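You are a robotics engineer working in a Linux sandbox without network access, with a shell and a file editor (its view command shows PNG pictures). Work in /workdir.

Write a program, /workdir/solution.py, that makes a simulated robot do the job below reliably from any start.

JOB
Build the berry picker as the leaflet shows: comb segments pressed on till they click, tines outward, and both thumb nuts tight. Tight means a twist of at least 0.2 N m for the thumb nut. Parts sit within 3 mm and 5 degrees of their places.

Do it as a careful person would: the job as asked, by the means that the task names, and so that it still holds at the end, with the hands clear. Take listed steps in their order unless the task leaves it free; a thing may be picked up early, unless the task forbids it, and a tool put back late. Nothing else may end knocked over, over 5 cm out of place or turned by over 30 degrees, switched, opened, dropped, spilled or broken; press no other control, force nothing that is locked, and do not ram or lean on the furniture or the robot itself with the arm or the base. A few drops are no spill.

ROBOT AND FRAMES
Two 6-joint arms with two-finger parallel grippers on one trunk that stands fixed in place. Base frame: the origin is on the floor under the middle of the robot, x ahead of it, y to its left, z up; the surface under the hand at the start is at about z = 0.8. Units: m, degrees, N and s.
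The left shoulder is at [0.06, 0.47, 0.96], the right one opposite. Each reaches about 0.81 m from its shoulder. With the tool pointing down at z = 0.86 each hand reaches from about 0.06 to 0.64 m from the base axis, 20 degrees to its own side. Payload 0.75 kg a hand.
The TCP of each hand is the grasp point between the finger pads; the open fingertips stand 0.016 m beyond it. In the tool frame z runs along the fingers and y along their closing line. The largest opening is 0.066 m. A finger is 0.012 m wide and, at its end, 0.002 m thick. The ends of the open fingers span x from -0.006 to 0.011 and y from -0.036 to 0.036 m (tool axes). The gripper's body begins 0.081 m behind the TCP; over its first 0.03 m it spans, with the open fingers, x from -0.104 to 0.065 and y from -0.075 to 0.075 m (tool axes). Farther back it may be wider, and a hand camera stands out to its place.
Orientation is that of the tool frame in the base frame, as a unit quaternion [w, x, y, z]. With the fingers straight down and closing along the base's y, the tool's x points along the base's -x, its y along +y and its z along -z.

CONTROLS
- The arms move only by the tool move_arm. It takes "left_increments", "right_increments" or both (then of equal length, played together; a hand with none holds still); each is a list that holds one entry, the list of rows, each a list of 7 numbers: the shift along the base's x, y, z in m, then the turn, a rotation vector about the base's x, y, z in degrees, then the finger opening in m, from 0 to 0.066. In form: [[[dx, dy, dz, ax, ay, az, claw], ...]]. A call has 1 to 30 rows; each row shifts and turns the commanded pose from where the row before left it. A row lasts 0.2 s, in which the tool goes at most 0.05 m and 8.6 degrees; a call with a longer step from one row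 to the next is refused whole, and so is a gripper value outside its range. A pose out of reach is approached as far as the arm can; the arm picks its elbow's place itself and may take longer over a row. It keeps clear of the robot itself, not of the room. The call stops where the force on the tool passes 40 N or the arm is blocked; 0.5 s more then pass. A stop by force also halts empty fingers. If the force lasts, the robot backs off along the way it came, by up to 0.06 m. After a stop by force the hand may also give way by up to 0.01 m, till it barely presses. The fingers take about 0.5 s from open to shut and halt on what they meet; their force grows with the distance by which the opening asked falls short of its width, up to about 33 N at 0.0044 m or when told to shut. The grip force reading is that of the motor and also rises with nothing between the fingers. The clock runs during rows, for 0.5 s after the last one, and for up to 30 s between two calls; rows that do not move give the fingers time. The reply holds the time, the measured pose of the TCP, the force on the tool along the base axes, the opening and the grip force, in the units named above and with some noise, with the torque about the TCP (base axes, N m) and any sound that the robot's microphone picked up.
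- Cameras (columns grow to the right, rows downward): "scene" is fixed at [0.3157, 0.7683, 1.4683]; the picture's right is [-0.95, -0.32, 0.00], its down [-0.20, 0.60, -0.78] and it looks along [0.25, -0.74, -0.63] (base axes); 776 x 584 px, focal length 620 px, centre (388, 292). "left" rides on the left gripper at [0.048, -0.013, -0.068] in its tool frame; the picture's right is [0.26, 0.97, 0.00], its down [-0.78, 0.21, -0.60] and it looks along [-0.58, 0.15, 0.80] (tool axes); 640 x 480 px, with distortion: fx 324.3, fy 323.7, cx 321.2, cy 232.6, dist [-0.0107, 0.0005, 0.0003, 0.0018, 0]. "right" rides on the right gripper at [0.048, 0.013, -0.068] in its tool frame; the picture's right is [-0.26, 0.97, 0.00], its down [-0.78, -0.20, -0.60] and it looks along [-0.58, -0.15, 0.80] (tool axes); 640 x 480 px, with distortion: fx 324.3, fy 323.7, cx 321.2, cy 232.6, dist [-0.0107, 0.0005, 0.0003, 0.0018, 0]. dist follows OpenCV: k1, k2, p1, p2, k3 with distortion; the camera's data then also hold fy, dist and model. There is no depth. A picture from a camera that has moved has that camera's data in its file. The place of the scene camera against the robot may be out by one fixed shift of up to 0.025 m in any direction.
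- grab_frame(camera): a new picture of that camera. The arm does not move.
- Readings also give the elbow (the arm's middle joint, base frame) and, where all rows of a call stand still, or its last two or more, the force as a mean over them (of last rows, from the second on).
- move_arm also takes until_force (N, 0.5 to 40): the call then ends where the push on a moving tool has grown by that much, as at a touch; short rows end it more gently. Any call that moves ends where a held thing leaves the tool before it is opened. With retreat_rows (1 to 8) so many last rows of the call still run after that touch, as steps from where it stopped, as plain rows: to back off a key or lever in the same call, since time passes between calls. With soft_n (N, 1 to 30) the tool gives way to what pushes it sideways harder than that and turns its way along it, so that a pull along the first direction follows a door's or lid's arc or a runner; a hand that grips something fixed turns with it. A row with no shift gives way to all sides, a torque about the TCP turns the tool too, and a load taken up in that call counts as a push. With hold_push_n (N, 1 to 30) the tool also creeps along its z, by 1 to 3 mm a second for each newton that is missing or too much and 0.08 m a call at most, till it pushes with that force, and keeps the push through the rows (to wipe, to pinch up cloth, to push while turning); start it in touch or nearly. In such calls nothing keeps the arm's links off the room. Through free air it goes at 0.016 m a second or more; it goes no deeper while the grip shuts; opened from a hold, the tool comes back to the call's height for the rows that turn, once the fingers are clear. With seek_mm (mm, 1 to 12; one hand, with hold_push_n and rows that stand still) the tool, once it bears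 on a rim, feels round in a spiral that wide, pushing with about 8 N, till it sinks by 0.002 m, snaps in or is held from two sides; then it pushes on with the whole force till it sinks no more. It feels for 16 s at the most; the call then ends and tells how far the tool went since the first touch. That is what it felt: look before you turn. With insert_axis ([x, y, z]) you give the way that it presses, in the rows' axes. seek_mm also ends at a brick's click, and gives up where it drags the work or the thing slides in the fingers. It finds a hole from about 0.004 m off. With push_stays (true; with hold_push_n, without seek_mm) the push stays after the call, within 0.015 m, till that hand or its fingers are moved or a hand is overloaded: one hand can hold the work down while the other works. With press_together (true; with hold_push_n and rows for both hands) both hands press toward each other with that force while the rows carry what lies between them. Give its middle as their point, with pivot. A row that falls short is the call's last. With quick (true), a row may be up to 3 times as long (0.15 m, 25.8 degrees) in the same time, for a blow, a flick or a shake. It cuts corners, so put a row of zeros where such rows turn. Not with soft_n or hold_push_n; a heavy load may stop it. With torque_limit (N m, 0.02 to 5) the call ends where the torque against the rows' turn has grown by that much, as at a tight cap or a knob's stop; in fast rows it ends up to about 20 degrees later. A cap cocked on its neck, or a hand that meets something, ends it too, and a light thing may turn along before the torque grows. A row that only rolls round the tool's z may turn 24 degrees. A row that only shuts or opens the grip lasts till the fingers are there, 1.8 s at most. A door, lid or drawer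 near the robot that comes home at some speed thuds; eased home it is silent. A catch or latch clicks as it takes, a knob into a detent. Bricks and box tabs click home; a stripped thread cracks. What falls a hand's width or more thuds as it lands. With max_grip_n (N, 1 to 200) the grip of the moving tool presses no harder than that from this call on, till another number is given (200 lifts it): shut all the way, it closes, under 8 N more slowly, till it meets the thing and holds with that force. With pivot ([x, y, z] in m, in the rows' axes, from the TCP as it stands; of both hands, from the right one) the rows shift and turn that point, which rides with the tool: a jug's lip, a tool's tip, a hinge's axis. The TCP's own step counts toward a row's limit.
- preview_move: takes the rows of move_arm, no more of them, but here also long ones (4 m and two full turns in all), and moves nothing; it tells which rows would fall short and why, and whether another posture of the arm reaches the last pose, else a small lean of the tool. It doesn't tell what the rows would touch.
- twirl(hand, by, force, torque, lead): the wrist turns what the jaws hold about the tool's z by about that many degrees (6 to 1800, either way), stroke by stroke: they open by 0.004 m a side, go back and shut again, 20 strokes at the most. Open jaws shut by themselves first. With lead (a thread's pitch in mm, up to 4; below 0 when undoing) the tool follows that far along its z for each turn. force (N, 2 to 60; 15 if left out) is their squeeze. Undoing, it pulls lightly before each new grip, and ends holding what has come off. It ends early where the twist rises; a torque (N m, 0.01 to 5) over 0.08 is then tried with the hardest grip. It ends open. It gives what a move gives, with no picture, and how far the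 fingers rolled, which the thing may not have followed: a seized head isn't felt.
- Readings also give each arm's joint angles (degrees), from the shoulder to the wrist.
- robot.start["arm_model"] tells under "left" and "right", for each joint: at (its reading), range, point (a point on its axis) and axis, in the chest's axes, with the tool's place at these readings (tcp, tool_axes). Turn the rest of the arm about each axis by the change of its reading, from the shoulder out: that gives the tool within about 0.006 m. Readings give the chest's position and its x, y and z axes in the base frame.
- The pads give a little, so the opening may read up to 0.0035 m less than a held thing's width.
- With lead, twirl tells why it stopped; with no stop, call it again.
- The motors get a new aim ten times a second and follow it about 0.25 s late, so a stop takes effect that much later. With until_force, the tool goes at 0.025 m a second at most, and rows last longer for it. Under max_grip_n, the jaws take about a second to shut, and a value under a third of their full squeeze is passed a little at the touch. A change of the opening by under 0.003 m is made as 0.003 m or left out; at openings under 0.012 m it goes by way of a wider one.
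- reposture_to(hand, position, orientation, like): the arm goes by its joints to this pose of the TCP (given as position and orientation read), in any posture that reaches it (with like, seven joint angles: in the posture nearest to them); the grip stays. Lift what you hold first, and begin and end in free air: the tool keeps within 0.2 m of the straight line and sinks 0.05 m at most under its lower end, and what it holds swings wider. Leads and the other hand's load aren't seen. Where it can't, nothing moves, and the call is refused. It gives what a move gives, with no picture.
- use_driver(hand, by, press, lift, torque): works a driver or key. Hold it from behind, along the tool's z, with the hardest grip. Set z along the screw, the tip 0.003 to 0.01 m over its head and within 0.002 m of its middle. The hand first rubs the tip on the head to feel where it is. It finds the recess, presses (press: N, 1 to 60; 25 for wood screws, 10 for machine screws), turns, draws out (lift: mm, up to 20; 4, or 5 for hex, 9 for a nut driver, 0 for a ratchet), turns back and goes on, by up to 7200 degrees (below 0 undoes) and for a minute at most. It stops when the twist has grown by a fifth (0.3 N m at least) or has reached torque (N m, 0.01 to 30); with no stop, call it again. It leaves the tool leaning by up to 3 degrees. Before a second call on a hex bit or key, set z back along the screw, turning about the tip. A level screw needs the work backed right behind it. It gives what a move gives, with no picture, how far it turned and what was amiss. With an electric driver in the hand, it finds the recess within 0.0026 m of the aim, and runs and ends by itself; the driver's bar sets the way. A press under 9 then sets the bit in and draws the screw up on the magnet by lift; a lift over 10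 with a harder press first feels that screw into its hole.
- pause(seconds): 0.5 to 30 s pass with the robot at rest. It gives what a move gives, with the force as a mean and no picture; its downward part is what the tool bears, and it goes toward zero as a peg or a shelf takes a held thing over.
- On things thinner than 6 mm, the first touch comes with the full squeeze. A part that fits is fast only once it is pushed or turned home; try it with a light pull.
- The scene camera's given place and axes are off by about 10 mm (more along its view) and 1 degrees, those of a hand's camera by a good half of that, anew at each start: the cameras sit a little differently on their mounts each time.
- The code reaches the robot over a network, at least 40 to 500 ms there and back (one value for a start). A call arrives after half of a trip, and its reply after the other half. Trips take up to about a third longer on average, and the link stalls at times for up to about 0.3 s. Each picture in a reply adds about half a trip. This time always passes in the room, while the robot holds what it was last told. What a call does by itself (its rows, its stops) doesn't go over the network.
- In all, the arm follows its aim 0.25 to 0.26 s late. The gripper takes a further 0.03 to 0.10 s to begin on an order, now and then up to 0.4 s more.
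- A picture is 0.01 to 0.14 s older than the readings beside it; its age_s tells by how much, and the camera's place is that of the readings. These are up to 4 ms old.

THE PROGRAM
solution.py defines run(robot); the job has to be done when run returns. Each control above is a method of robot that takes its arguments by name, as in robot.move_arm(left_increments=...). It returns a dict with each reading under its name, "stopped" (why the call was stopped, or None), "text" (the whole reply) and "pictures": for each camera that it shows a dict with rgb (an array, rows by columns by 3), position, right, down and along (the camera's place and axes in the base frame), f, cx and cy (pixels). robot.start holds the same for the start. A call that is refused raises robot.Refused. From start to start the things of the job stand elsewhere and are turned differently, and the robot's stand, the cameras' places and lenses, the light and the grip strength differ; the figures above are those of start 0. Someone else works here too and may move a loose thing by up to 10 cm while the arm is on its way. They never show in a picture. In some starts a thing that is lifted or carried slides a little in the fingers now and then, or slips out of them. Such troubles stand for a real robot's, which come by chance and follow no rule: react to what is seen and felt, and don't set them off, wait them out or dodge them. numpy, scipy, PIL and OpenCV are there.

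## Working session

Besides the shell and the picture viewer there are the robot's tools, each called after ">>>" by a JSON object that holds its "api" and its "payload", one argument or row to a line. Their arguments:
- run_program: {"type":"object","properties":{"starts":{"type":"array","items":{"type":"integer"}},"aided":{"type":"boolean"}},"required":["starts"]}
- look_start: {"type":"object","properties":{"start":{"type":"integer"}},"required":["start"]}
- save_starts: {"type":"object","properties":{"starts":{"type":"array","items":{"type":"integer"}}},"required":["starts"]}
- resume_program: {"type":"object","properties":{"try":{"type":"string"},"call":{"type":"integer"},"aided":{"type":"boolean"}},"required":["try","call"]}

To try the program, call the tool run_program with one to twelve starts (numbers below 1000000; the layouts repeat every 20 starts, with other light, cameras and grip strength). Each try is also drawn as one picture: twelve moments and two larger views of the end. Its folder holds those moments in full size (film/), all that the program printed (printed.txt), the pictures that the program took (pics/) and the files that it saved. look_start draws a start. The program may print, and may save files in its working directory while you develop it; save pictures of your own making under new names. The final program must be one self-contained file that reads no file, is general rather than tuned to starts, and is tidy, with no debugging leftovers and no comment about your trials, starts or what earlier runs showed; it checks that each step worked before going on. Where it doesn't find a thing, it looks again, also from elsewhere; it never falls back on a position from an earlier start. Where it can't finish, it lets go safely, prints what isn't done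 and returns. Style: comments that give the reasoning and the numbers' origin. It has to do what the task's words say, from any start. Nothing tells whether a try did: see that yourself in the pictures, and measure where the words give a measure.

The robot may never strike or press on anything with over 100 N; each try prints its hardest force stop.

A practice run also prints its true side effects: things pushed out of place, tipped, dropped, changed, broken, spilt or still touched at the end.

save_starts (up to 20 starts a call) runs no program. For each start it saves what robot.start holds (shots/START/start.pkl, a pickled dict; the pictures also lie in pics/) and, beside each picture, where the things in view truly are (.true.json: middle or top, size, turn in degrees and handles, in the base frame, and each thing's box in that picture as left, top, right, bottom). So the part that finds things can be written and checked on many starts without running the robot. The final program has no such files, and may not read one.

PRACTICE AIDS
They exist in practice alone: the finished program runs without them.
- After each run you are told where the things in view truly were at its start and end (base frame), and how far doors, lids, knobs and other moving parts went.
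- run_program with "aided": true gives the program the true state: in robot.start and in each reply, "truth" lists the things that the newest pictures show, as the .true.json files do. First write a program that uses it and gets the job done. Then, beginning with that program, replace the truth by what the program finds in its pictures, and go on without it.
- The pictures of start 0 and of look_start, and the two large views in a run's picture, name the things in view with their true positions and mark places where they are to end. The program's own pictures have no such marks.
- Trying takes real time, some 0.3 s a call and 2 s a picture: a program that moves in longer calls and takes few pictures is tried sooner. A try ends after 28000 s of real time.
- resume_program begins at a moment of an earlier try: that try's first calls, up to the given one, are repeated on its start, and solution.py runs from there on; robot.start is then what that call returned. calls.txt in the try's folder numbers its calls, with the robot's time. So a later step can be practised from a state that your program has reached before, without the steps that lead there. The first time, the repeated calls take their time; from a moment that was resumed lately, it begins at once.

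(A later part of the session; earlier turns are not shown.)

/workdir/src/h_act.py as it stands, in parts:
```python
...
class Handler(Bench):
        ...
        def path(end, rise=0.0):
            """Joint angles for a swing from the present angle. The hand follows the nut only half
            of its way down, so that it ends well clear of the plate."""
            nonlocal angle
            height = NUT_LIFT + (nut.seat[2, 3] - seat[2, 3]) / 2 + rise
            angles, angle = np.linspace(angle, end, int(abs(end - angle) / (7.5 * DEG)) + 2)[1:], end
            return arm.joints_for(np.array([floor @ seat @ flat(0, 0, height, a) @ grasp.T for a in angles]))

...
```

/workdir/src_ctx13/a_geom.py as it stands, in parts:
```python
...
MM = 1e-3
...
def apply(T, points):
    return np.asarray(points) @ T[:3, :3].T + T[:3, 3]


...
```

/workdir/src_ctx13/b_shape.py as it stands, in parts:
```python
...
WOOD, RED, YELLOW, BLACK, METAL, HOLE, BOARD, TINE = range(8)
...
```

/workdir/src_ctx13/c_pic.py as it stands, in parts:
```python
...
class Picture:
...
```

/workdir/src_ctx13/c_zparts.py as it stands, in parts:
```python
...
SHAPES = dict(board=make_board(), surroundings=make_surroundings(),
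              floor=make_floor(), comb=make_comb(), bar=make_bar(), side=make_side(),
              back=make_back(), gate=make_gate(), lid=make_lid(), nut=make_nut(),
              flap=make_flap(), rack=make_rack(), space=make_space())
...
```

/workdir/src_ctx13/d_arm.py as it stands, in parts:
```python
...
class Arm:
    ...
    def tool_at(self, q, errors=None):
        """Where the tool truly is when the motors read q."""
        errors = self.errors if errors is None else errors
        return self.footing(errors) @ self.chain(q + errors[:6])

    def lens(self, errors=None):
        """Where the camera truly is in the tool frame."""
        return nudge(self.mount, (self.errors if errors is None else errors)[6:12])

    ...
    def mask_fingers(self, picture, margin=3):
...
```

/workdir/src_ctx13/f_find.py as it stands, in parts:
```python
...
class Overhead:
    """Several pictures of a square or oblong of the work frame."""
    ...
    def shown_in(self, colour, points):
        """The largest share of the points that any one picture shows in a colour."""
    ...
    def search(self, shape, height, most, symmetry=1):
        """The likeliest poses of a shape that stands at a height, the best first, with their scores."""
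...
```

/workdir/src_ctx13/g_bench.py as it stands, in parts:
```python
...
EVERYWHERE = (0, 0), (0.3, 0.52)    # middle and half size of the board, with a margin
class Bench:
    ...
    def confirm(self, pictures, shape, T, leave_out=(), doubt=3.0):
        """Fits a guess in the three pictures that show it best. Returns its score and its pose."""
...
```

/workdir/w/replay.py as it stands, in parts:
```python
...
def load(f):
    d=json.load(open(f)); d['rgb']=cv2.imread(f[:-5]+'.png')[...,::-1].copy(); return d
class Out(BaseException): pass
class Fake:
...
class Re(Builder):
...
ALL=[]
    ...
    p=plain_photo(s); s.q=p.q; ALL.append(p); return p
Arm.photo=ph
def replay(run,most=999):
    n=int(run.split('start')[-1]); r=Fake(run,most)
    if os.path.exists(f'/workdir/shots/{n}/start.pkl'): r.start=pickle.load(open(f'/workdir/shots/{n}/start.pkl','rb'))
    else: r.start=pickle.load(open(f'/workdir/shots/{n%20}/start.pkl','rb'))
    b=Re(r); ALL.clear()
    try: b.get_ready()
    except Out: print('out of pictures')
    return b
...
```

```bash
cd /workdir/w && sed -i 's/^Arm.photo=ph/Arm.photo=ph\nArm.anchor=lambda s,q:setattr(s,"q",q)/' replay.py && python replay.py ../keep/045_start3006 | cut -c1-700
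```

```text
   fit blades 0.45 n320/320 [-2.9  2.4  5.4  0.5 -0.4 -0.4]
   floor search [0.24 0.28 0.23 0.66 0.27 0.28 0.23 0.66 0.21 0.2  0.19 0.22 0.25 0.22 0.66 0.27] 431
   fit blades 0.50 n320/320 [-0.1 -0.   0.2 -0.1 -0.  -0.1]
   fit learn floor 0.65 n512/512 [-1.   0.3 -0.6  0.3  0.9 -0.4]
   fit blades 0.38 n320/320 [ 0.  -0.  -0.1  0.1  0.   0. ]
   fit learn floor 0.63 n472/472 [ 0.2 -0.9  1.  -0.2 -0.3  0. ]
   fit blades 0.49 n320/320 [ 0.  -0.1 -0.   0.  -0.1 -0. ]
   fit learn floor 0.68 n436/436 [ 0.4  0.7  0.1  0.  -0.1  0.1]
   fit blades 0.47 n320/320 [ 0.1 -0.  -0.2  0.  -0.   0. ]
   fit learn floor 0.65 n479/479 [ 0.2 -0.5 -0.  -0.2 -0.   0.1]
   fit learn floor 0.59 n328/328 [ 0.3  0.  -0.4  0.1 -0.   0.1]
   fit learn floor 0.57 n287/287 [-0.4 -0.3  0.3  0.  -0.   0. ]
   fit learn floor 0.59 n124/124 [ 0.1 -0.5  0.9 -0.1  0.   0. ]
   fit learn floor 0.00 n0/0 [0. 0. 0. 0. 0. 0.]
   fit blades 0.45 n278/278 [ -1.9   6.1 -10.   -0.6   0.7   0.1]
   floor search [0.62 0.26 0.25 0.27 0.3  0.26 0.26 0.62 0.25 0.62 0.27 0.33 0.19 0.18 0.22 0.18] 483
   fit blades 0.45 n319/319 [-0.   0.   0.2  0.  -0.1  0.1]
   fit learn floor 0.58 n522/522 [ 5.7 -5.3  5.2  0.1 -1.8 -1.6]
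   fit blades 0.42 n278/278 [ 0.   0.   0.  -0.   0.  -0.1]
   fit learn floor 0.59 n508/508 [-0.4 -0.1  0.4  0.5 -0.2  0. ]
   fit blades 0.42 n319/319 [-0.  -0.   0.2  0.  -0.   0.1]
   fit learn floor 0.66 n472/472 [ 0.8 -0.1  0.7 -0.2  0.1 -0.2]
   fit blades 0.51 n278/278 [ 0.1 -0.  -0.2 -0.   0.  -0.1]
   fit learn floor 0.57 n491/491 [ 0.9  2.1  1.1  0.1 -0.2  0.2]
   fit learn floor 0.66 n521/521 [ 0.2 -0.4 -0.8 -0.1 -0.  -0.1]
   fit learn floor 0.60 n433/433 [ 0.1 -0.   0.3  0.1  0.   0.1]
   fit learn floor 0.00 n0/0 [0. 0. 0. 0. 0. 0.]
   fit learn floor 0.70 n33/33 [ 0.5  0.3  0.2 -0.  -0.  -0. ]
         cand board 0.40 0.67 [20.  0. -0.] 0
         cand board 0.45 0.37 [21. 38. -0.] 0
         cand board 0.59 0.34 [ 21. 106.  -0.] 0
         cand board 0.41 0.34 [ 21. -76.  -0.] 0
found board 0.76 [ 21. 106.  -0.] 0 0
      no board 0.73 [20.  0. -0.] 0 0
      no board 0.64 [21. 38. -0.] 0 0
      no board 0.58 [ 21. -76.  -0.] 0 0
         cand comb 0.61 0.65 [-41.  94.  -0.] 0
         cand comb 0.55 0.61 [-176.   44.   -0.] 0
         cand comb 0.54 0.57 [-47. 200.  -0.] 0
         cand comb 0.47 0.54 [-42. 303.  -0.] 0
         cand comb 0.51 0.53 [-42. 256.   0.] 0
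         cand bar 0.66 0.90 [  11. -270.    0.] 0
         cand bar 0.50 0.90 [  12. -269.   -3.] 5
         cand bar 0.57 0.53 [  12. -269.   -2.] 3
         cand side 0.69 0.55 [ 80. 220.   6.] 0
         cand side 0.58 0.48 [ 80. 280.   6.] 0
         cand side 0.40 0.40 [103. 220.   6.] 0
         cand side 0.40 0.38 [104. 220.   6.] 0
         cand side 0.69 0.35 [ 80. 220.   6.] 0
         cand back 0.42 0.53 [ 92. 220.   6.] 0
         cand back 0.52 0.40 [ 131. -250.    6.] 1
         cand back 0.42 0.36 [ 92. 220.   6.] 0
         cand gate 0.65 0.72 [  80. -250.    6.] 0
         cand gate 0.48 0.38 [  80. -250.    6.] 0
         cand gate 0.47 0.35 [  80. -270.    6.] 0
         cand lid 0.59 0.57 [-108. -327.   -0.] 0
         cand lid 0.58 0.57 [-108. -327.   -3.] 0
         cand lid 0.57 0.34 [-108. -327.    0.] 0
         cand lid 0.58 0.34 [-108. -327.   -3.] 0
         cand lid 0.58 0.41 [-108. -327.   -4.] 0
         cand lid 0.37 0.27 [-109. -327.  -14.] 1
         cand lid 0.58 0.26 [-108. -327.   -3.] 0
         cand nut 0.73 0.86 [  37. -152.   -0.] 0
         cand nut 0.77 0.80 [-103. -132.   -0.] 0
found nut 1.17 [-103. -132.   -0.] 9 0
found nut 1.16 [  37. -152.   -0.] 9 0
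found bar 1.11 [  11. -270.    0.] 0 0
found gate 1.01 [  80. -250.    6.] 0 0
found side 0.97 [ 80. 220.   6.] 0 0
      no bar 0.95 [  12. -269.   -3.] 1 5
found comb 0.93 [-41.  94.  -0.] -47 0
found lid 0.87 [-108. -327.   -0.] 91 0
      no side 0.86 [ 80. 220.   6.] 0 0
      no lid 0.86 [-108. -327.   -3.] 91 0
found comb 0.86 [-176.   44.   -0.] 119 0
      no bar 0.84 [  12. -269.   -2.] 1 3
found side 0.82 [ 80. 280.   6.] 0 0
found comb 0.82 [-47. 200.  -0.] -14 0
      no lid 0.78 [-108. -327.   -4.] 91 0
found comb 0.77 [-42. 256.   0.] 0 0
      no lid 0.75 [-108. -327.   -3.] 91 0
found comb 0.74 [-42. 303.  -0.] 0 0
      no lid 0.74 [-108. -327.    0.] 91 0
found back 0.73 [ 131. -250.    6.] 0 1
      no lid 0.71 [-108. -327.   -3.] 91 0
      no back 0.68 [ 92. 220.   6.] 90 0
      no gate 0.67 [  80. -250.    6.] 0 0
      no gate 0.65 [  80. -270.    6.] -1 0
      no side 0.60 [103. 220.   6.] -180 0
      no back 0.60 [ 92. 220.   6.] 90 0
      no side 0.59 [104. 220.   6.] -180 0
      no lid 0.51 [-109. -327.  -14.] 91 1
         cand comb 0.43 0.50 [-42. 351.  -0.] 0
         cand comb 0.39 0.41 [-42. 342.   8.] 88
found comb 0.68 [-42. 351.  -0.] 0 0
      no comb 0.56 [-42. 342.   8.] -2 88
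out of pictures
[('floor', [0.0, 0.0, 0.0]), ('board', [21.0, 106.0, 0.0]), ('surroundings', [21.0, 106.0, 0.0]), ('nut', [-103.0, -131.0, -0.0]), ('nut', [37.0, -152.0, -0.0]), ('bar', [11.0, -270.0, 0.0]), ('gate', [80.0, -250.0, 6.0]), ('rack', [80.0, -250.0, -0.0]), ('side', [80.0, 220.0, 6.0]), ('rack', [90.0, 220.0, -0.0]), ('comb', [-41.0, 94.0, -0.0]), ('lid', [-107.0, -327.0, -0.0]), ('comb', [-176.0, 43.0, -0.0]), ('side', [80.0, 280.0, 6.0]), ('rack', [90.0, 280.0, -0.0]), ('comb', [-46.0, 199.0, -0.0]), ('comb', [-42.0, 255.0, -0.0]), ('comb', [-42.0, 303.0, -0.0]), ('back', [131.0, -250.0, 6.0]), ('rack', [131.0, -250.0, 0.0]), ('comb', [-42.0, 351.0, -0.0])]
left
[-194.  278.  292.] [0.23 0.33 1.11] [ 37. -25. 106.   2. 100.  33.]
[-183.  279.  278.] [0.24 0.33 1.09] [ 34. -24. 107.   4.  97.  26.]
[-172.  282.  264.] [0.25 0.34 1.08] [ 30. -23. 109.   5.  95.  18.]
[-161.  286.  250.] [0.27 0.34 1.07] [ 26. -21. 111.   7.  92.  10.]
[-150.  292.  237.] [0.28 0.35 1.05] [ 23. -20. 113.   9.  89.   3.]
[-140.  298.  223.] [0.29 0.35 1.04] [ 19. -19. 114.  11.  87.  -5.]
[-131.  306.  210.] [0.29 0.36 1.02] [ 15. -17. 116.  13.  84. -13.]
[-122.  315.  196.] [0.3  0.37 1.01] [ 12. -16. 118.  15.  82. -20.]
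[-114.  324.  183.] [0.31 0.38 1.  ] [  8. -15. 119.  16.  79. -28.]
[-107.  335.  169.] [0.32 0.39 0.98] [  4. -13. 121.  18.  76. -36.]
[-101.  347.  156.] [0.32 0.4  0.97] [  0. -12. 123.  20.  74. -43.]
[-96. 359. 143.] [0.33 0.41 0.96] [ -3. -11. 124.  22.  71. -51.]
[-92. 372. 131.] [0.33 0.43 0.95] [ -7.  -9. 126.  24.  69. -59.]
[-89. 386. 118.] [0.34 0.44 0.93] [-11.  -8. 128.  26.  66. -66.]
[-87. 400. 105.] [0.34 0.46 0.92] [-14.  -7. 130.  27.  63. -74.]
```

```bash
cd /workdir && for r in 038 039 040 041 042 043 044 045; do echo $r $(for d in runs/${r}_*; do ls $d/pics 2>/dev/null | wc -l; done); done; ls shots | tr '\n' ' '; ls runs | grep -E "^04[0-4]" | tr '\n' ' '; df -h /workdir | tail -1; free -g
```

```text
038 380 414 410 438 394 396 396 380 386 376 354 376
039 152
040 398 376 370 364 408 384 384 374 356 382 370 394
041 354 398 374 386 388 376 352 226 396 454 390 390
042 94 98 74 84 92 98 124
043 314 344 462 400 348 372 312 364 326 304 782 698
044 216 144 156 172 172 140 166 170 144 396 44 546
045 358 394 372 376 368 448 58 388 364 374 374 372
0 1 10 11 12 13 14 15 16 17 18 19 2 3 3000 3001 3002 3003 3004 3005 3006 3007 3008 3009 3010 3011 4 5 6 7 8 9 040_start1001 040_start1002 040_start1003 040_start1004 040_start1005 040_start1008 040_start1010 040_start1011 040_start1013 040_start1015 040_start1017 040_start1019 041_start2000 041_start2006 041_start2007 041_start2009 041_start2012 041_start2014 041_start2016 041_start2018 041_start2021 041_start2025 041_start2030 041_start2035 042_start161 042_start164 042_start165 042_start169 042_start172 042_start174 042_start2018 043_start180 043_start182 043_start183 043_start185 043_start187 043_start188 043_start190 043_start191 043_start193 043_start196 043_start197 043_start199 044_start200 044_start201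 044_start202 044_start203 044_start204 044_start205 044_start208 044_start210 044_start212 044_start215 044_start217 044_start219 /dev/vda        252G   15G   67G  18% /
               total        used        free      shared  buff/cache   available
Mem:               3           0           3           0           0           3
Swap:              0           0           0
```

```bash
cd /workdir/w && mkdir -p cals && cat > t82.py <<'E'
from replay import *
eng.say=eng.note=lambda *a:None
class Stop(BaseException): pass
def disc(s,pictures,*a,**k): s.pics=pictures; raise Out()
Re.discover=disc
runs=sorted(glob.glob('/workdir/runs/03[89]_*')+glob.glob('/workdir/runs/04[0-5]_*'))[::-1][int(sys.argv[1])::2]
for run in runs:
    out='cals/'+run.split('/')[-1]+'.pkl'
    if os.path.exists(out): continue
    try: b=replay(run)
    except Exception as e: print(run,e); continue
    if not hasattr(b,'pics'): print(run,'no'); continue
    files=Fake(run).files
    pickle.dump(dict(arms=[{k:v for k,v in a.__dict__.items() if k not in('robot','reply')} for a in b.arms],pics=[(files[ALL.index(p)],b.arms.index(p.arm),p.q,p.gap) for p in b.pics]),open(out,'wb'))
E
(for i in 0 1; do OMP_NUM_THREADS=1 timeout 570 python t82.py $i | grep -v "out of pict" & done; wait); ls cals | wc -l
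```

```text
/workdir/runs/039_start147 [Errno 2] No such file or directory: '/workdir/runs/039_start147/pics/000_left.json'
79
```

```bash
cd /workdir/w && cat > cal2.py <<'E'
from replay import *
def opened(f):
    st=pickle.load(open(f,'rb')); n=int(f.split('start')[-1][:-4]); r=Fake.__new__(Fake); r.start=pickle.load(open(f'/workdir/shots/{n%20}/start.pkl','rb'))
    b=Re(r); P=[]
    for a,d in zip(b.arms,st['arms']): a.__dict__.update(d)
    for fn,i,q,gap in st['pics']:
        p=Picture(load(fn)); a=p.arm=b.arms[i]; p.q,p.gap=q,gap; p.camera=a.tool_at(q)@a.lens(); a.mask_fingers(p); P.append(p)
    return b,P,n
E
cat > t83.py <<'E'
from cal2 import *
for f in sorted(glob.glob('cals/*.pkl'))[int(sys.argv[1])::2]:
    b,P,n=opened(f); o=Overhead(P,*EVERYWHERE); out=[]
    for likely,T in o.search(SHAPES['board'],0,4,2):
        score,U=b.confirm(P,SHAPES['board'],T)
        strips=[np.linspace((-190,s*365,0),(190,s*365,0),40) for s in(-1,1)]+[np.linspace((s*195,-200,0),(s*195,200,0),40) for s in(-1,1)]
        g=min(o.shown_in(BOARD,apply(U,s*MM)) for s in strips)
        out.append('%s l%.2f s%.2f g%.2f'%((U[:2,3]/MM).round().astype(int),likely,score,g))
    print(n,' | '.join(out),flush=True)
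E
(for i in 0 1; do OMP_NUM_THREADS=1 timeout 570 python t83.py $i & done; wait)
```

```text
140 [20  0] l0.86 s0.60 g0.72 | [  21 -157] l0.35 s0.45 g0.00 | [44  0] l0.35 s0.14 g0.00 | [74  0] l0.34 s0.15 g0.00
141 [20  0] l0.92 s0.64 g0.70 | [ 20 -80] l0.37 s0.55 g0.03 | [ 20 -32] l0.36 s0.53 g0.00 | [ 21 172] l0.36 s0.57 g0.00
145 [20  0] l0.81 s0.68 g0.78 | [  21 -180] l0.34 s0.49 g0.00 | [52  0] l0.34 s0.15 g0.00 | [86  0] l0.34 s0.17 g0.00
146 [19 -1] l0.79 s0.68 g0.53 | [ 20 -84] l0.36 s0.53 g0.00 | [ 21 107] l0.34 s0.59 g0.00 | [ 20 -33] l0.34 s0.54 g0.00
147 [20 -2] l0.86 s0.76 g0.55 | [ 21 148] l0.36 s0.53 g0.00 | [21 96] l0.36 s0.52 g0.00 | [ 20 -70] l0.35 s0.59 g0.00
149 [19 -1] l0.83 s0.67 g0.35 | [84  0] l0.35 s0.14 g0.00 | [60  0] l0.34 s0.22 g0.00 | [44  0] l0.34 s0.11 g0.00
152 [20  0] l0.76 s0.55 g0.57 | [ 20 -84] l0.36 s0.60 g0.00 | [-68   0] l0.35 s0.25 g0.03 | [21 39] l0.34 s0.36 g0.00
150 [20  0] l0.75 s0.67 g0.23 | [ 20 -78] l0.35 s0.59 g0.00 | [40 -2] l0.35 s0.23 g0.00 | [20 44] l0.35 s0.47 g0.00
155 [19  1] l0.75 s0.57 g0.55 | [ 21 -76] l0.35 s0.43 g0.00 | [ 21 170] l0.34 s0.37 g0.00 | [42  0] l0.33 s0.17 g0.00
154 [21  0] l0.77 s0.62 g0.53 | [21 58] l0.36 s0.51 g0.00 | [20 44] l0.35 s0.45 g0.00 | [  20 -118] l0.33 s0.64 g0.00
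158 [19  0] l0.70 s0.63 g0.50 | [ 20 -81] l0.34 s0.52 g0.00 | [ 20 -36] l0.34 s0.51 g0.00 | [  21 -179] l0.33 s0.55 g0.00
156 [20 -2] l0.78 s0.71 g0.60 | [20 -9] l0.36 s0.69 g0.57 | [ 20 -80] l0.36 s0.65 g0.00 | [20 39] l0.33 s0.50 g0.00
1002 [20  0] l0.72 s0.53 g0.33 | [84  0] l0.33 s0.11 g0.00 | [-18   0] l0.33 s0.10 g0.00 | [20 39] l0.32 s0.34 g0.00
1001 [20  1] l0.87 s0.50 g0.68 | [ 20 -76] l0.37 s0.51 g0.00 | [ 20 -35] l0.35 s0.51 g0.00 | [  20 -100] l0.34 s0.47 g0.00
1004 [20 -1] l0.74 s0.58 g0.65 | [-24   0] l0.36 s0.12 g0.00 | [ 20 -76] l0.34 s0.47 g0.00 | [40  0] l0.33 s0.15 g0.03
1003 [20  0] l0.85 s0.76 g0.70 | [-24   0] l0.37 s0.11 g0.00 | [86  0] l0.34 s0.14 g0.00 | [-47   0] l0.34 s0.21 g0.00
1008 [19  0] l0.72 s0.69 g0.53 | [20 44] l0.37 s0.52 g0.00 | [ 20 -32] l0.37 s0.60 g0.00 | [ 20 -76] l0.36 s0.67 g0.00
1005 [20  0] l0.79 s0.66 g0.38 | [  21 -180] l0.35 s0.50 g0.00 | [86  0] l0.34 s0.14 g0.00 | [20  0] l0.33 s0.61 g0.38
1010 [20  1] l0.76 s0.68 g0.57 | [ 20 -78] l0.35 s0.54 g0.00 | [20 48] l0.34 s0.50 g0.00 | [  20 -180] l0.33 s0.51 g0.00
1011 [20 -2] l0.83 s0.75 g0.60 | [64  0] l0.35 s0.16 g0.00 | [-20   0] l0.35 s0.27 g0.00 | [  21 -179] l0.34 s0.51 g0.00
1013 [20 -1] l0.74 s0.62 g0.85 | [ 21 168] l0.34 s0.47 g0.00 | [64  0] l0.33 s0.12 g0.00 | [-24   0] l0.33 s0.14 g0.00
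1015 [19  2] l0.76 s0.51 g0.45 | [-70   0] l0.38 s0.12 g0.00 | [42  0] l0.35 s0.16 g0.00 | [66  0] l0.34 s0.19 g0.00
1017 [20  0] l0.72 s0.53 g0.53 | [ 20 -79] l0.34 s0.57 g0.00 | [-68   0] l0.34 s0.34 g0.00 | [86  0] l0.33 s0.14 g0.00
1019 [19 -1] l0.71 s0.63 g0.42 | [ 20 -80] l0.35 s0.48 g0.00 | [21 39] l0.34 s0.37 g0.00 | [ 20 -34] l0.33 s0.49 g0.00
2006 [20  2] l0.78 s0.60 g0.60 | [ 19 -35] l0.37 s0.48 g0.00 | [ 21 107] l0.35 s0.59 g0.00 | [ 20 -82] l0.35 s0.59 g0.00
2000 [20  1] l0.83 s0.58 g0.78 | [68  0] l0.33 s0.14 g0.03 | [  21 -153] l0.33 s0.44 g0.07 | [86  0] l0.32 s0.14 g0.00
2009 [19 -1] l0.80 s0.74 g0.33 | [35  0] l0.41 s0.29 g0.28 | [84  0] l0.36 s0.14 g0.00 | [19  0] l0.35 s0.74 g0.35
2007 [21 -3] l0.82 s0.72 g0.50 | [ 20 -74] l0.35 s0.54 g0.00 | [21 95] l0.34 s0.55 g0.00 | [21 46] l0.34 s0.56 g0.00
2014 [20  0] l0.71 s0.54 g0.47 | [21 52] l0.34 s0.45 g0.00 | [21 60] l0.33 s0.46 g0.00 | [ 20 -86] l0.33 s0.59 g0.00
2012 [20  0] l0.67 s0.59 g0.33 | [ 20 -78] l0.37 s0.52 g0.00 | [37 -3] l0.34 s0.23 g0.00 | [ 20 -98] l0.33 s0.51 g0.00
2018 [20 -1] l0.77 s0.74 g0.42 | [ 20 -32] l0.35 s0.54 g0.03 | [84  0] l0.35 s0.15 g0.00 | [ 20 -80] l0.35 s0.64 g0.03
2016 [19  0] l0.77 s0.77 g0.50 | [20 -6] l0.38 s0.71 g0.47 | [ 20 -83] l0.35 s0.61 g0.00 | [64  0] l0.33 s0.18 g0.00
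2025 [20  0] l0.84 s0.63 g0.65 | [  21 -181] l0.35 s0.52 g0.00 | [  20 -103] l0.35 s0.49 g0.00 | [84  0] l0.34 s0.18 g0.00
2021 [20  1] l0.88 s0.66 g0.50 | [ 20 -83] l0.38 s0.67 g0.00 | [-69   0] l0.37 s0.23 g0.00 | [ 20 -31] l0.37 s0.60 g0.00
2035 [20  0] l0.80 s0.68 g0.47 | [42  0] l0.37 s0.20 g0.00 | [-70   0] l0.36 s0.15 g0.00 | [ 20 -78] l0.35 s0.50 g0.00
2030 [20  0] l0.77 s0.61 g0.55 | [20 50] l0.35 s0.50 g0.00 | [ 20 -85] l0.35 s0.58 g0.00 | [  20 -180] l0.34 s0.52 g0.00
164 [20  0] l0.91 s0.70 g0.70 | [ 20 -79] l0.37 s0.64 g0.00 | [ 20 -32] l0.35 s0.55 g0.00 | [ 22 172] l0.35 s0.54 g0.00
161 [21  1] l0.82 s0.54 g0.55 | [ 20 -31] l0.37 s0.53 g0.00 | [ 20 -76] l0.36 s0.60 g0.00 | [64  0] l0.34 s0.17 g0.00
169 [19 -1] l0.77 s0.65 g0.45 | [64  0] l0.35 s0.18 g0.05 | [-24   0] l0.34 s0.21 g0.00 | [84  0] l0.33 s0.14 g0.03
165 [20  1] l0.69 s0.57 g0.45 | [86  0] l0.32 s0.21 g0.00 | [42  0] l0.32 s0.20 g0.00 | [-84   0] l0.31 s0.28 g0.00
174 [20  0] l0.73 s0.65 g0.50 | [  20 -127] l0.35 s0.65 g0.00 | [21 54] l0.35 s0.48 g0.00 | [  19 -115] l0.33 s0.60 g0.00
172 [20  0] l0.66 s0.49 g0.45 | [ 20 -82] l0.32 s0.40 g0.00 | [-68   0] l0.32 s0.22 g0.00 | [21 40] l0.32 s0.29 g0.00
180 [20  0] l0.78 s0.55 g0.47 | [  21 -102] l0.34 s0.41 g0.00 | [  21 -156] l0.34 s0.37 g0.00 | [ 20 -77] l0.33 s0.42 g0.00
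2018 [20 -1] l0.78 s0.73 g0.53 | [ 20 -31] l0.35 s0.54 g0.03 | [84  0] l0.35 s0.13 g0.00 | [ 20 -79] l0.35 s0.62 g0.03
183 [20 -2] l0.82 s0.64 g0.70 | [84  0] l0.35 s0.12 g0.00 | [-18   0] l0.33 s0.14 g0.07 | [44  0] l0.33 s0.14 g0.00
182 [20  0] l0.81 s0.70 g0.50 | [84  0] l0.35 s0.14 g0.00 | [-18   0] l0.33 s0.15 g0.05 | [  21 -125] l0.32 s0.60 g0.00
187 [20 -1] l0.83 s0.70 g0.50 | [-22   0] l0.37 s0.12 g0.00 | [21 74] l0.36 s0.53 g0.00 | [ 20 -71] l0.36 s0.59 g0.00
185 [20  0] l0.84 s0.72 g0.65 | [42  0] l0.36 s0.19 g0.00 | [  20 -101] l0.34 s0.60 g0.00 | [  20 -182] l0.34 s0.53 g0.00
190 [20  0] l0.77 s0.70 g0.65 | [47  0] l0.36 s0.21 g0.00 | [ 20 -80] l0.35 s0.47 g0.00 | [21 49] l0.35 s0.62 g0.00
188 [21 -1] l0.75 s0.69 g0.53 | [ 20 -33] l0.38 s0.59 g0.00 | [ 20 -76] l0.37 s0.56 g0.00 | [22 56] l0.36 s0.50 g0.03
193 [20 -1] l0.69 s0.59 g0.42 | [-24   0] l0.34 s0.15 g0.03 | [ 22 169] l0.32 s0.45 g0.00 | [42  0] l0.32 s0.12 g0.00
191 [20 -1] l0.80 s0.75 g0.62 | [-18   0] l0.36 s0.15 g0.10 | [70 -3] l0.35 s0.21 g0.00 | [84  0] l0.34 s0.14 g0.00
197 [20  0] l0.76 s0.58 g0.47 | [20 -7] l0.36 s0.53 g0.47 | [ 20 -83] l0.35 s0.43 g0.00 | [22 93] l0.34 s0.49 g0.00
196 [20 -2] l0.79 s0.71 g0.50 | [20 -9] l0.38 s0.68 g0.55 | [48  0] l0.37 s0.17 g0.00 | [ 21 -80] l0.36 s0.67 g0.00
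200 [20  1] l0.73 s0.42 g0.62 | [-67   0] l0.37 s0.25 g0.00 | [-48   0] l0.31 s0.13 g0.00 | [20 40] l0.31 s0.33 g0.00
199 [20  0] l0.85 s0.66 g0.50 | [84  0] l0.35 s0.12 g0.00 | [ 20 -31] l0.35 s0.51 g0.00 | [ 20 -79] l0.34 s0.61 g0.00
202 [21 -1] l0.83 s0.65 g0.75 | [-19   0] l0.36 s0.24 g0.00 | [86  0] l0.35 s0.13 g0.00 | [35  0] l0.33 s0.24 g0.62
201 [20  1] l0.79 s0.58 g0.78 | [-66  -1] l0.45 s0.34 g0.00 | [ 21 -84] l0.35 s0.49 g0.00 | [84  0] l0.34 s0.14 g0.00
204 [20  0] l0.80 s0.60 g0.78 | [-20   0] l0.38 s0.14 g0.00 | [35  1] l0.35 s0.29 g0.82 | [-45  -1] l0.34 s0.25 g0.00
203 [20  0] l0.81 s0.65 g0.70 | [-18   0] l0.38 s0.14 g0.03 | [28  2] l0.34 s0.39 g0.68 | [84  0] l0.34 s0.11 g0.00
208 [20  0] l0.70 s0.68 g0.55 | [ 20 -31] l0.36 s0.60 g0.00 | [-20   0] l0.34 s0.11 g0.00 | [20 45] l0.33 s0.61 g0.00
205 [20  0] l0.79 s0.54 g0.60 | [-72   0] l0.34 s0.27 g0.05 | [84  0] l0.34 s0.12 g0.03 | [20 -2] l0.33 s0.53 g0.62
212 [20 -1] l0.75 s0.64 g0.50 | [ 20 -74] l0.36 s0.53 g0.00 | [ 20 -85] l0.34 s0.59 g0.00 | [  20 -161] l0.33 s0.55 g0.00
210 [20  0] l0.79 s0.58 g0.60 | [21 47] l0.35 s0.52 g0.00 | [ 20 -79] l0.35 s0.54 g0.00 | [  20 -180] l0.35 s0.60 g0.00
217 [20  0] l0.75 s0.62 g0.65 | [ 20 -79] l0.36 s0.58 g0.00 | [19 -7] l0.35 s0.53 g0.62 | [21 95] l0.33 s0.46 g0.00
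215 [19  0] l0.87 s0.66 g0.50 | [ 21 -77] l0.37 s0.48 g0.05 | [24 -1] l0.37 s0.51 g0.53 | [  21 -179] l0.36 s0.48 g0.17
3000 [20  1] l0.77 s0.59 g0.62 | [-70   0] l0.35 s0.17 g0.00 | [42  0] l0.34 s0.15 g0.00 | [66  0] l0.33 s0.13 g0.00
219 [20  0] l0.82 s0.64 g0.42 | [40  0] l0.36 s0.22 g0.00 | [84  0] l0.35 s0.11 g0.00 | [ 20 -80] l0.35 s0.52 g0.00
3002 [20  0] l0.84 s0.67 g0.65 | [86  0] l0.35 s0.10 g0.05 | [44  0] l0.34 s0.13 g0.00 | [  21 -178] l0.34 s0.64 g0.00
3001 [19  1] l0.87 s0.73 g0.72 | [ 20 -81] l0.38 s0.52 g0.00 | [ 20 -31] l0.36 s0.52 g0.00 | [64  0] l0.35 s0.12 g0.00
3004 [20  0] l0.87 s0.72 g0.70 | [35 -3] l0.40 s0.29 g0.70 | [-22   0] l0.39 s0.16 g0.00 | [ 20 -79] l0.36 s0.65 g0.00
3003 [20  0] l0.88 s0.77 g0.75 | [84  0] l0.35 s0.12 g0.00 | [-20   0] l0.35 s0.16 g0.00 | [ 20 -36] l0.34 s0.55 g0.00
3006 [20  0] l0.67 s0.41 g0.33 | [21 38] l0.37 s0.45 g0.00 | [ 21 106] l0.34 s0.59 g0.00 | [ 20 -36] l0.34 s0.36 g0.00
3005 [20  0] l0.81 s0.64 g0.78 | [21 -1] l0.36 s0.60 g0.78 | [  20 -104] l0.34 s0.51 g0.00 | [  20 -182] l0.34 s0.57 g0.00
3008 [20  0] l0.74 s0.68 g0.57 | [ 20 -32] l0.37 s0.64 g0.00 | [21 46] l0.37 s0.51 g0.00 | [ 20 -80] l0.35 s0.65 g0.00
3007 [20 -2] l0.85 s0.76 g0.57 | [ 20 -72] l0.38 s0.61 g0.00 | [-21   0] l0.35 s0.21 g0.05 | [21 85] l0.35 s0.56 g0.00
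3010 [20  0] l0.77 s0.58 g0.60 | [21 47] l0.35 s0.53 g0.00 | [  20 -178] l0.34 s0.43 g0.00 | [ 21 -79] l0.34 s0.40 g0.00
3009 [19  1] l0.70 s0.57 g0.35 | [-24   0] l0.35 s0.11 g0.03 | [50  0] l0.33 s0.12 g0.00 | [86  0] l0.32 s0.11 g0.00
3011 [21  0] l0.84 s0.74 g0.62 | [21 -2] l0.37 s0.74 g0.62 | [-16   0] l0.36 s0.17 g0.05 | [74  0] l0.36 s0.20 g0.00
```

```bash
cd /workdir && ls && wc -l src/*
```

```text
keep
pics
runs
shots
solution.py
src
src_ctx10
src_ctx11
src_ctx12
src_ctx13
src_ctx6
src_ctx8a
src_ctx9a
start0
w
    99 src/a_geom.py
   152 src/b_shape.py
   200 src/c_pic.py
   214 src/c_zparts.py
   352 src/d_arm.py
   406 src/e_plan.py
   140 src/f_find.py
   414 src/g_bench.py
   446 src/h_act.py
   228 src/i_job.py
     9 src/y_head.txt
    12 src/z_run.py
  2672 total
```

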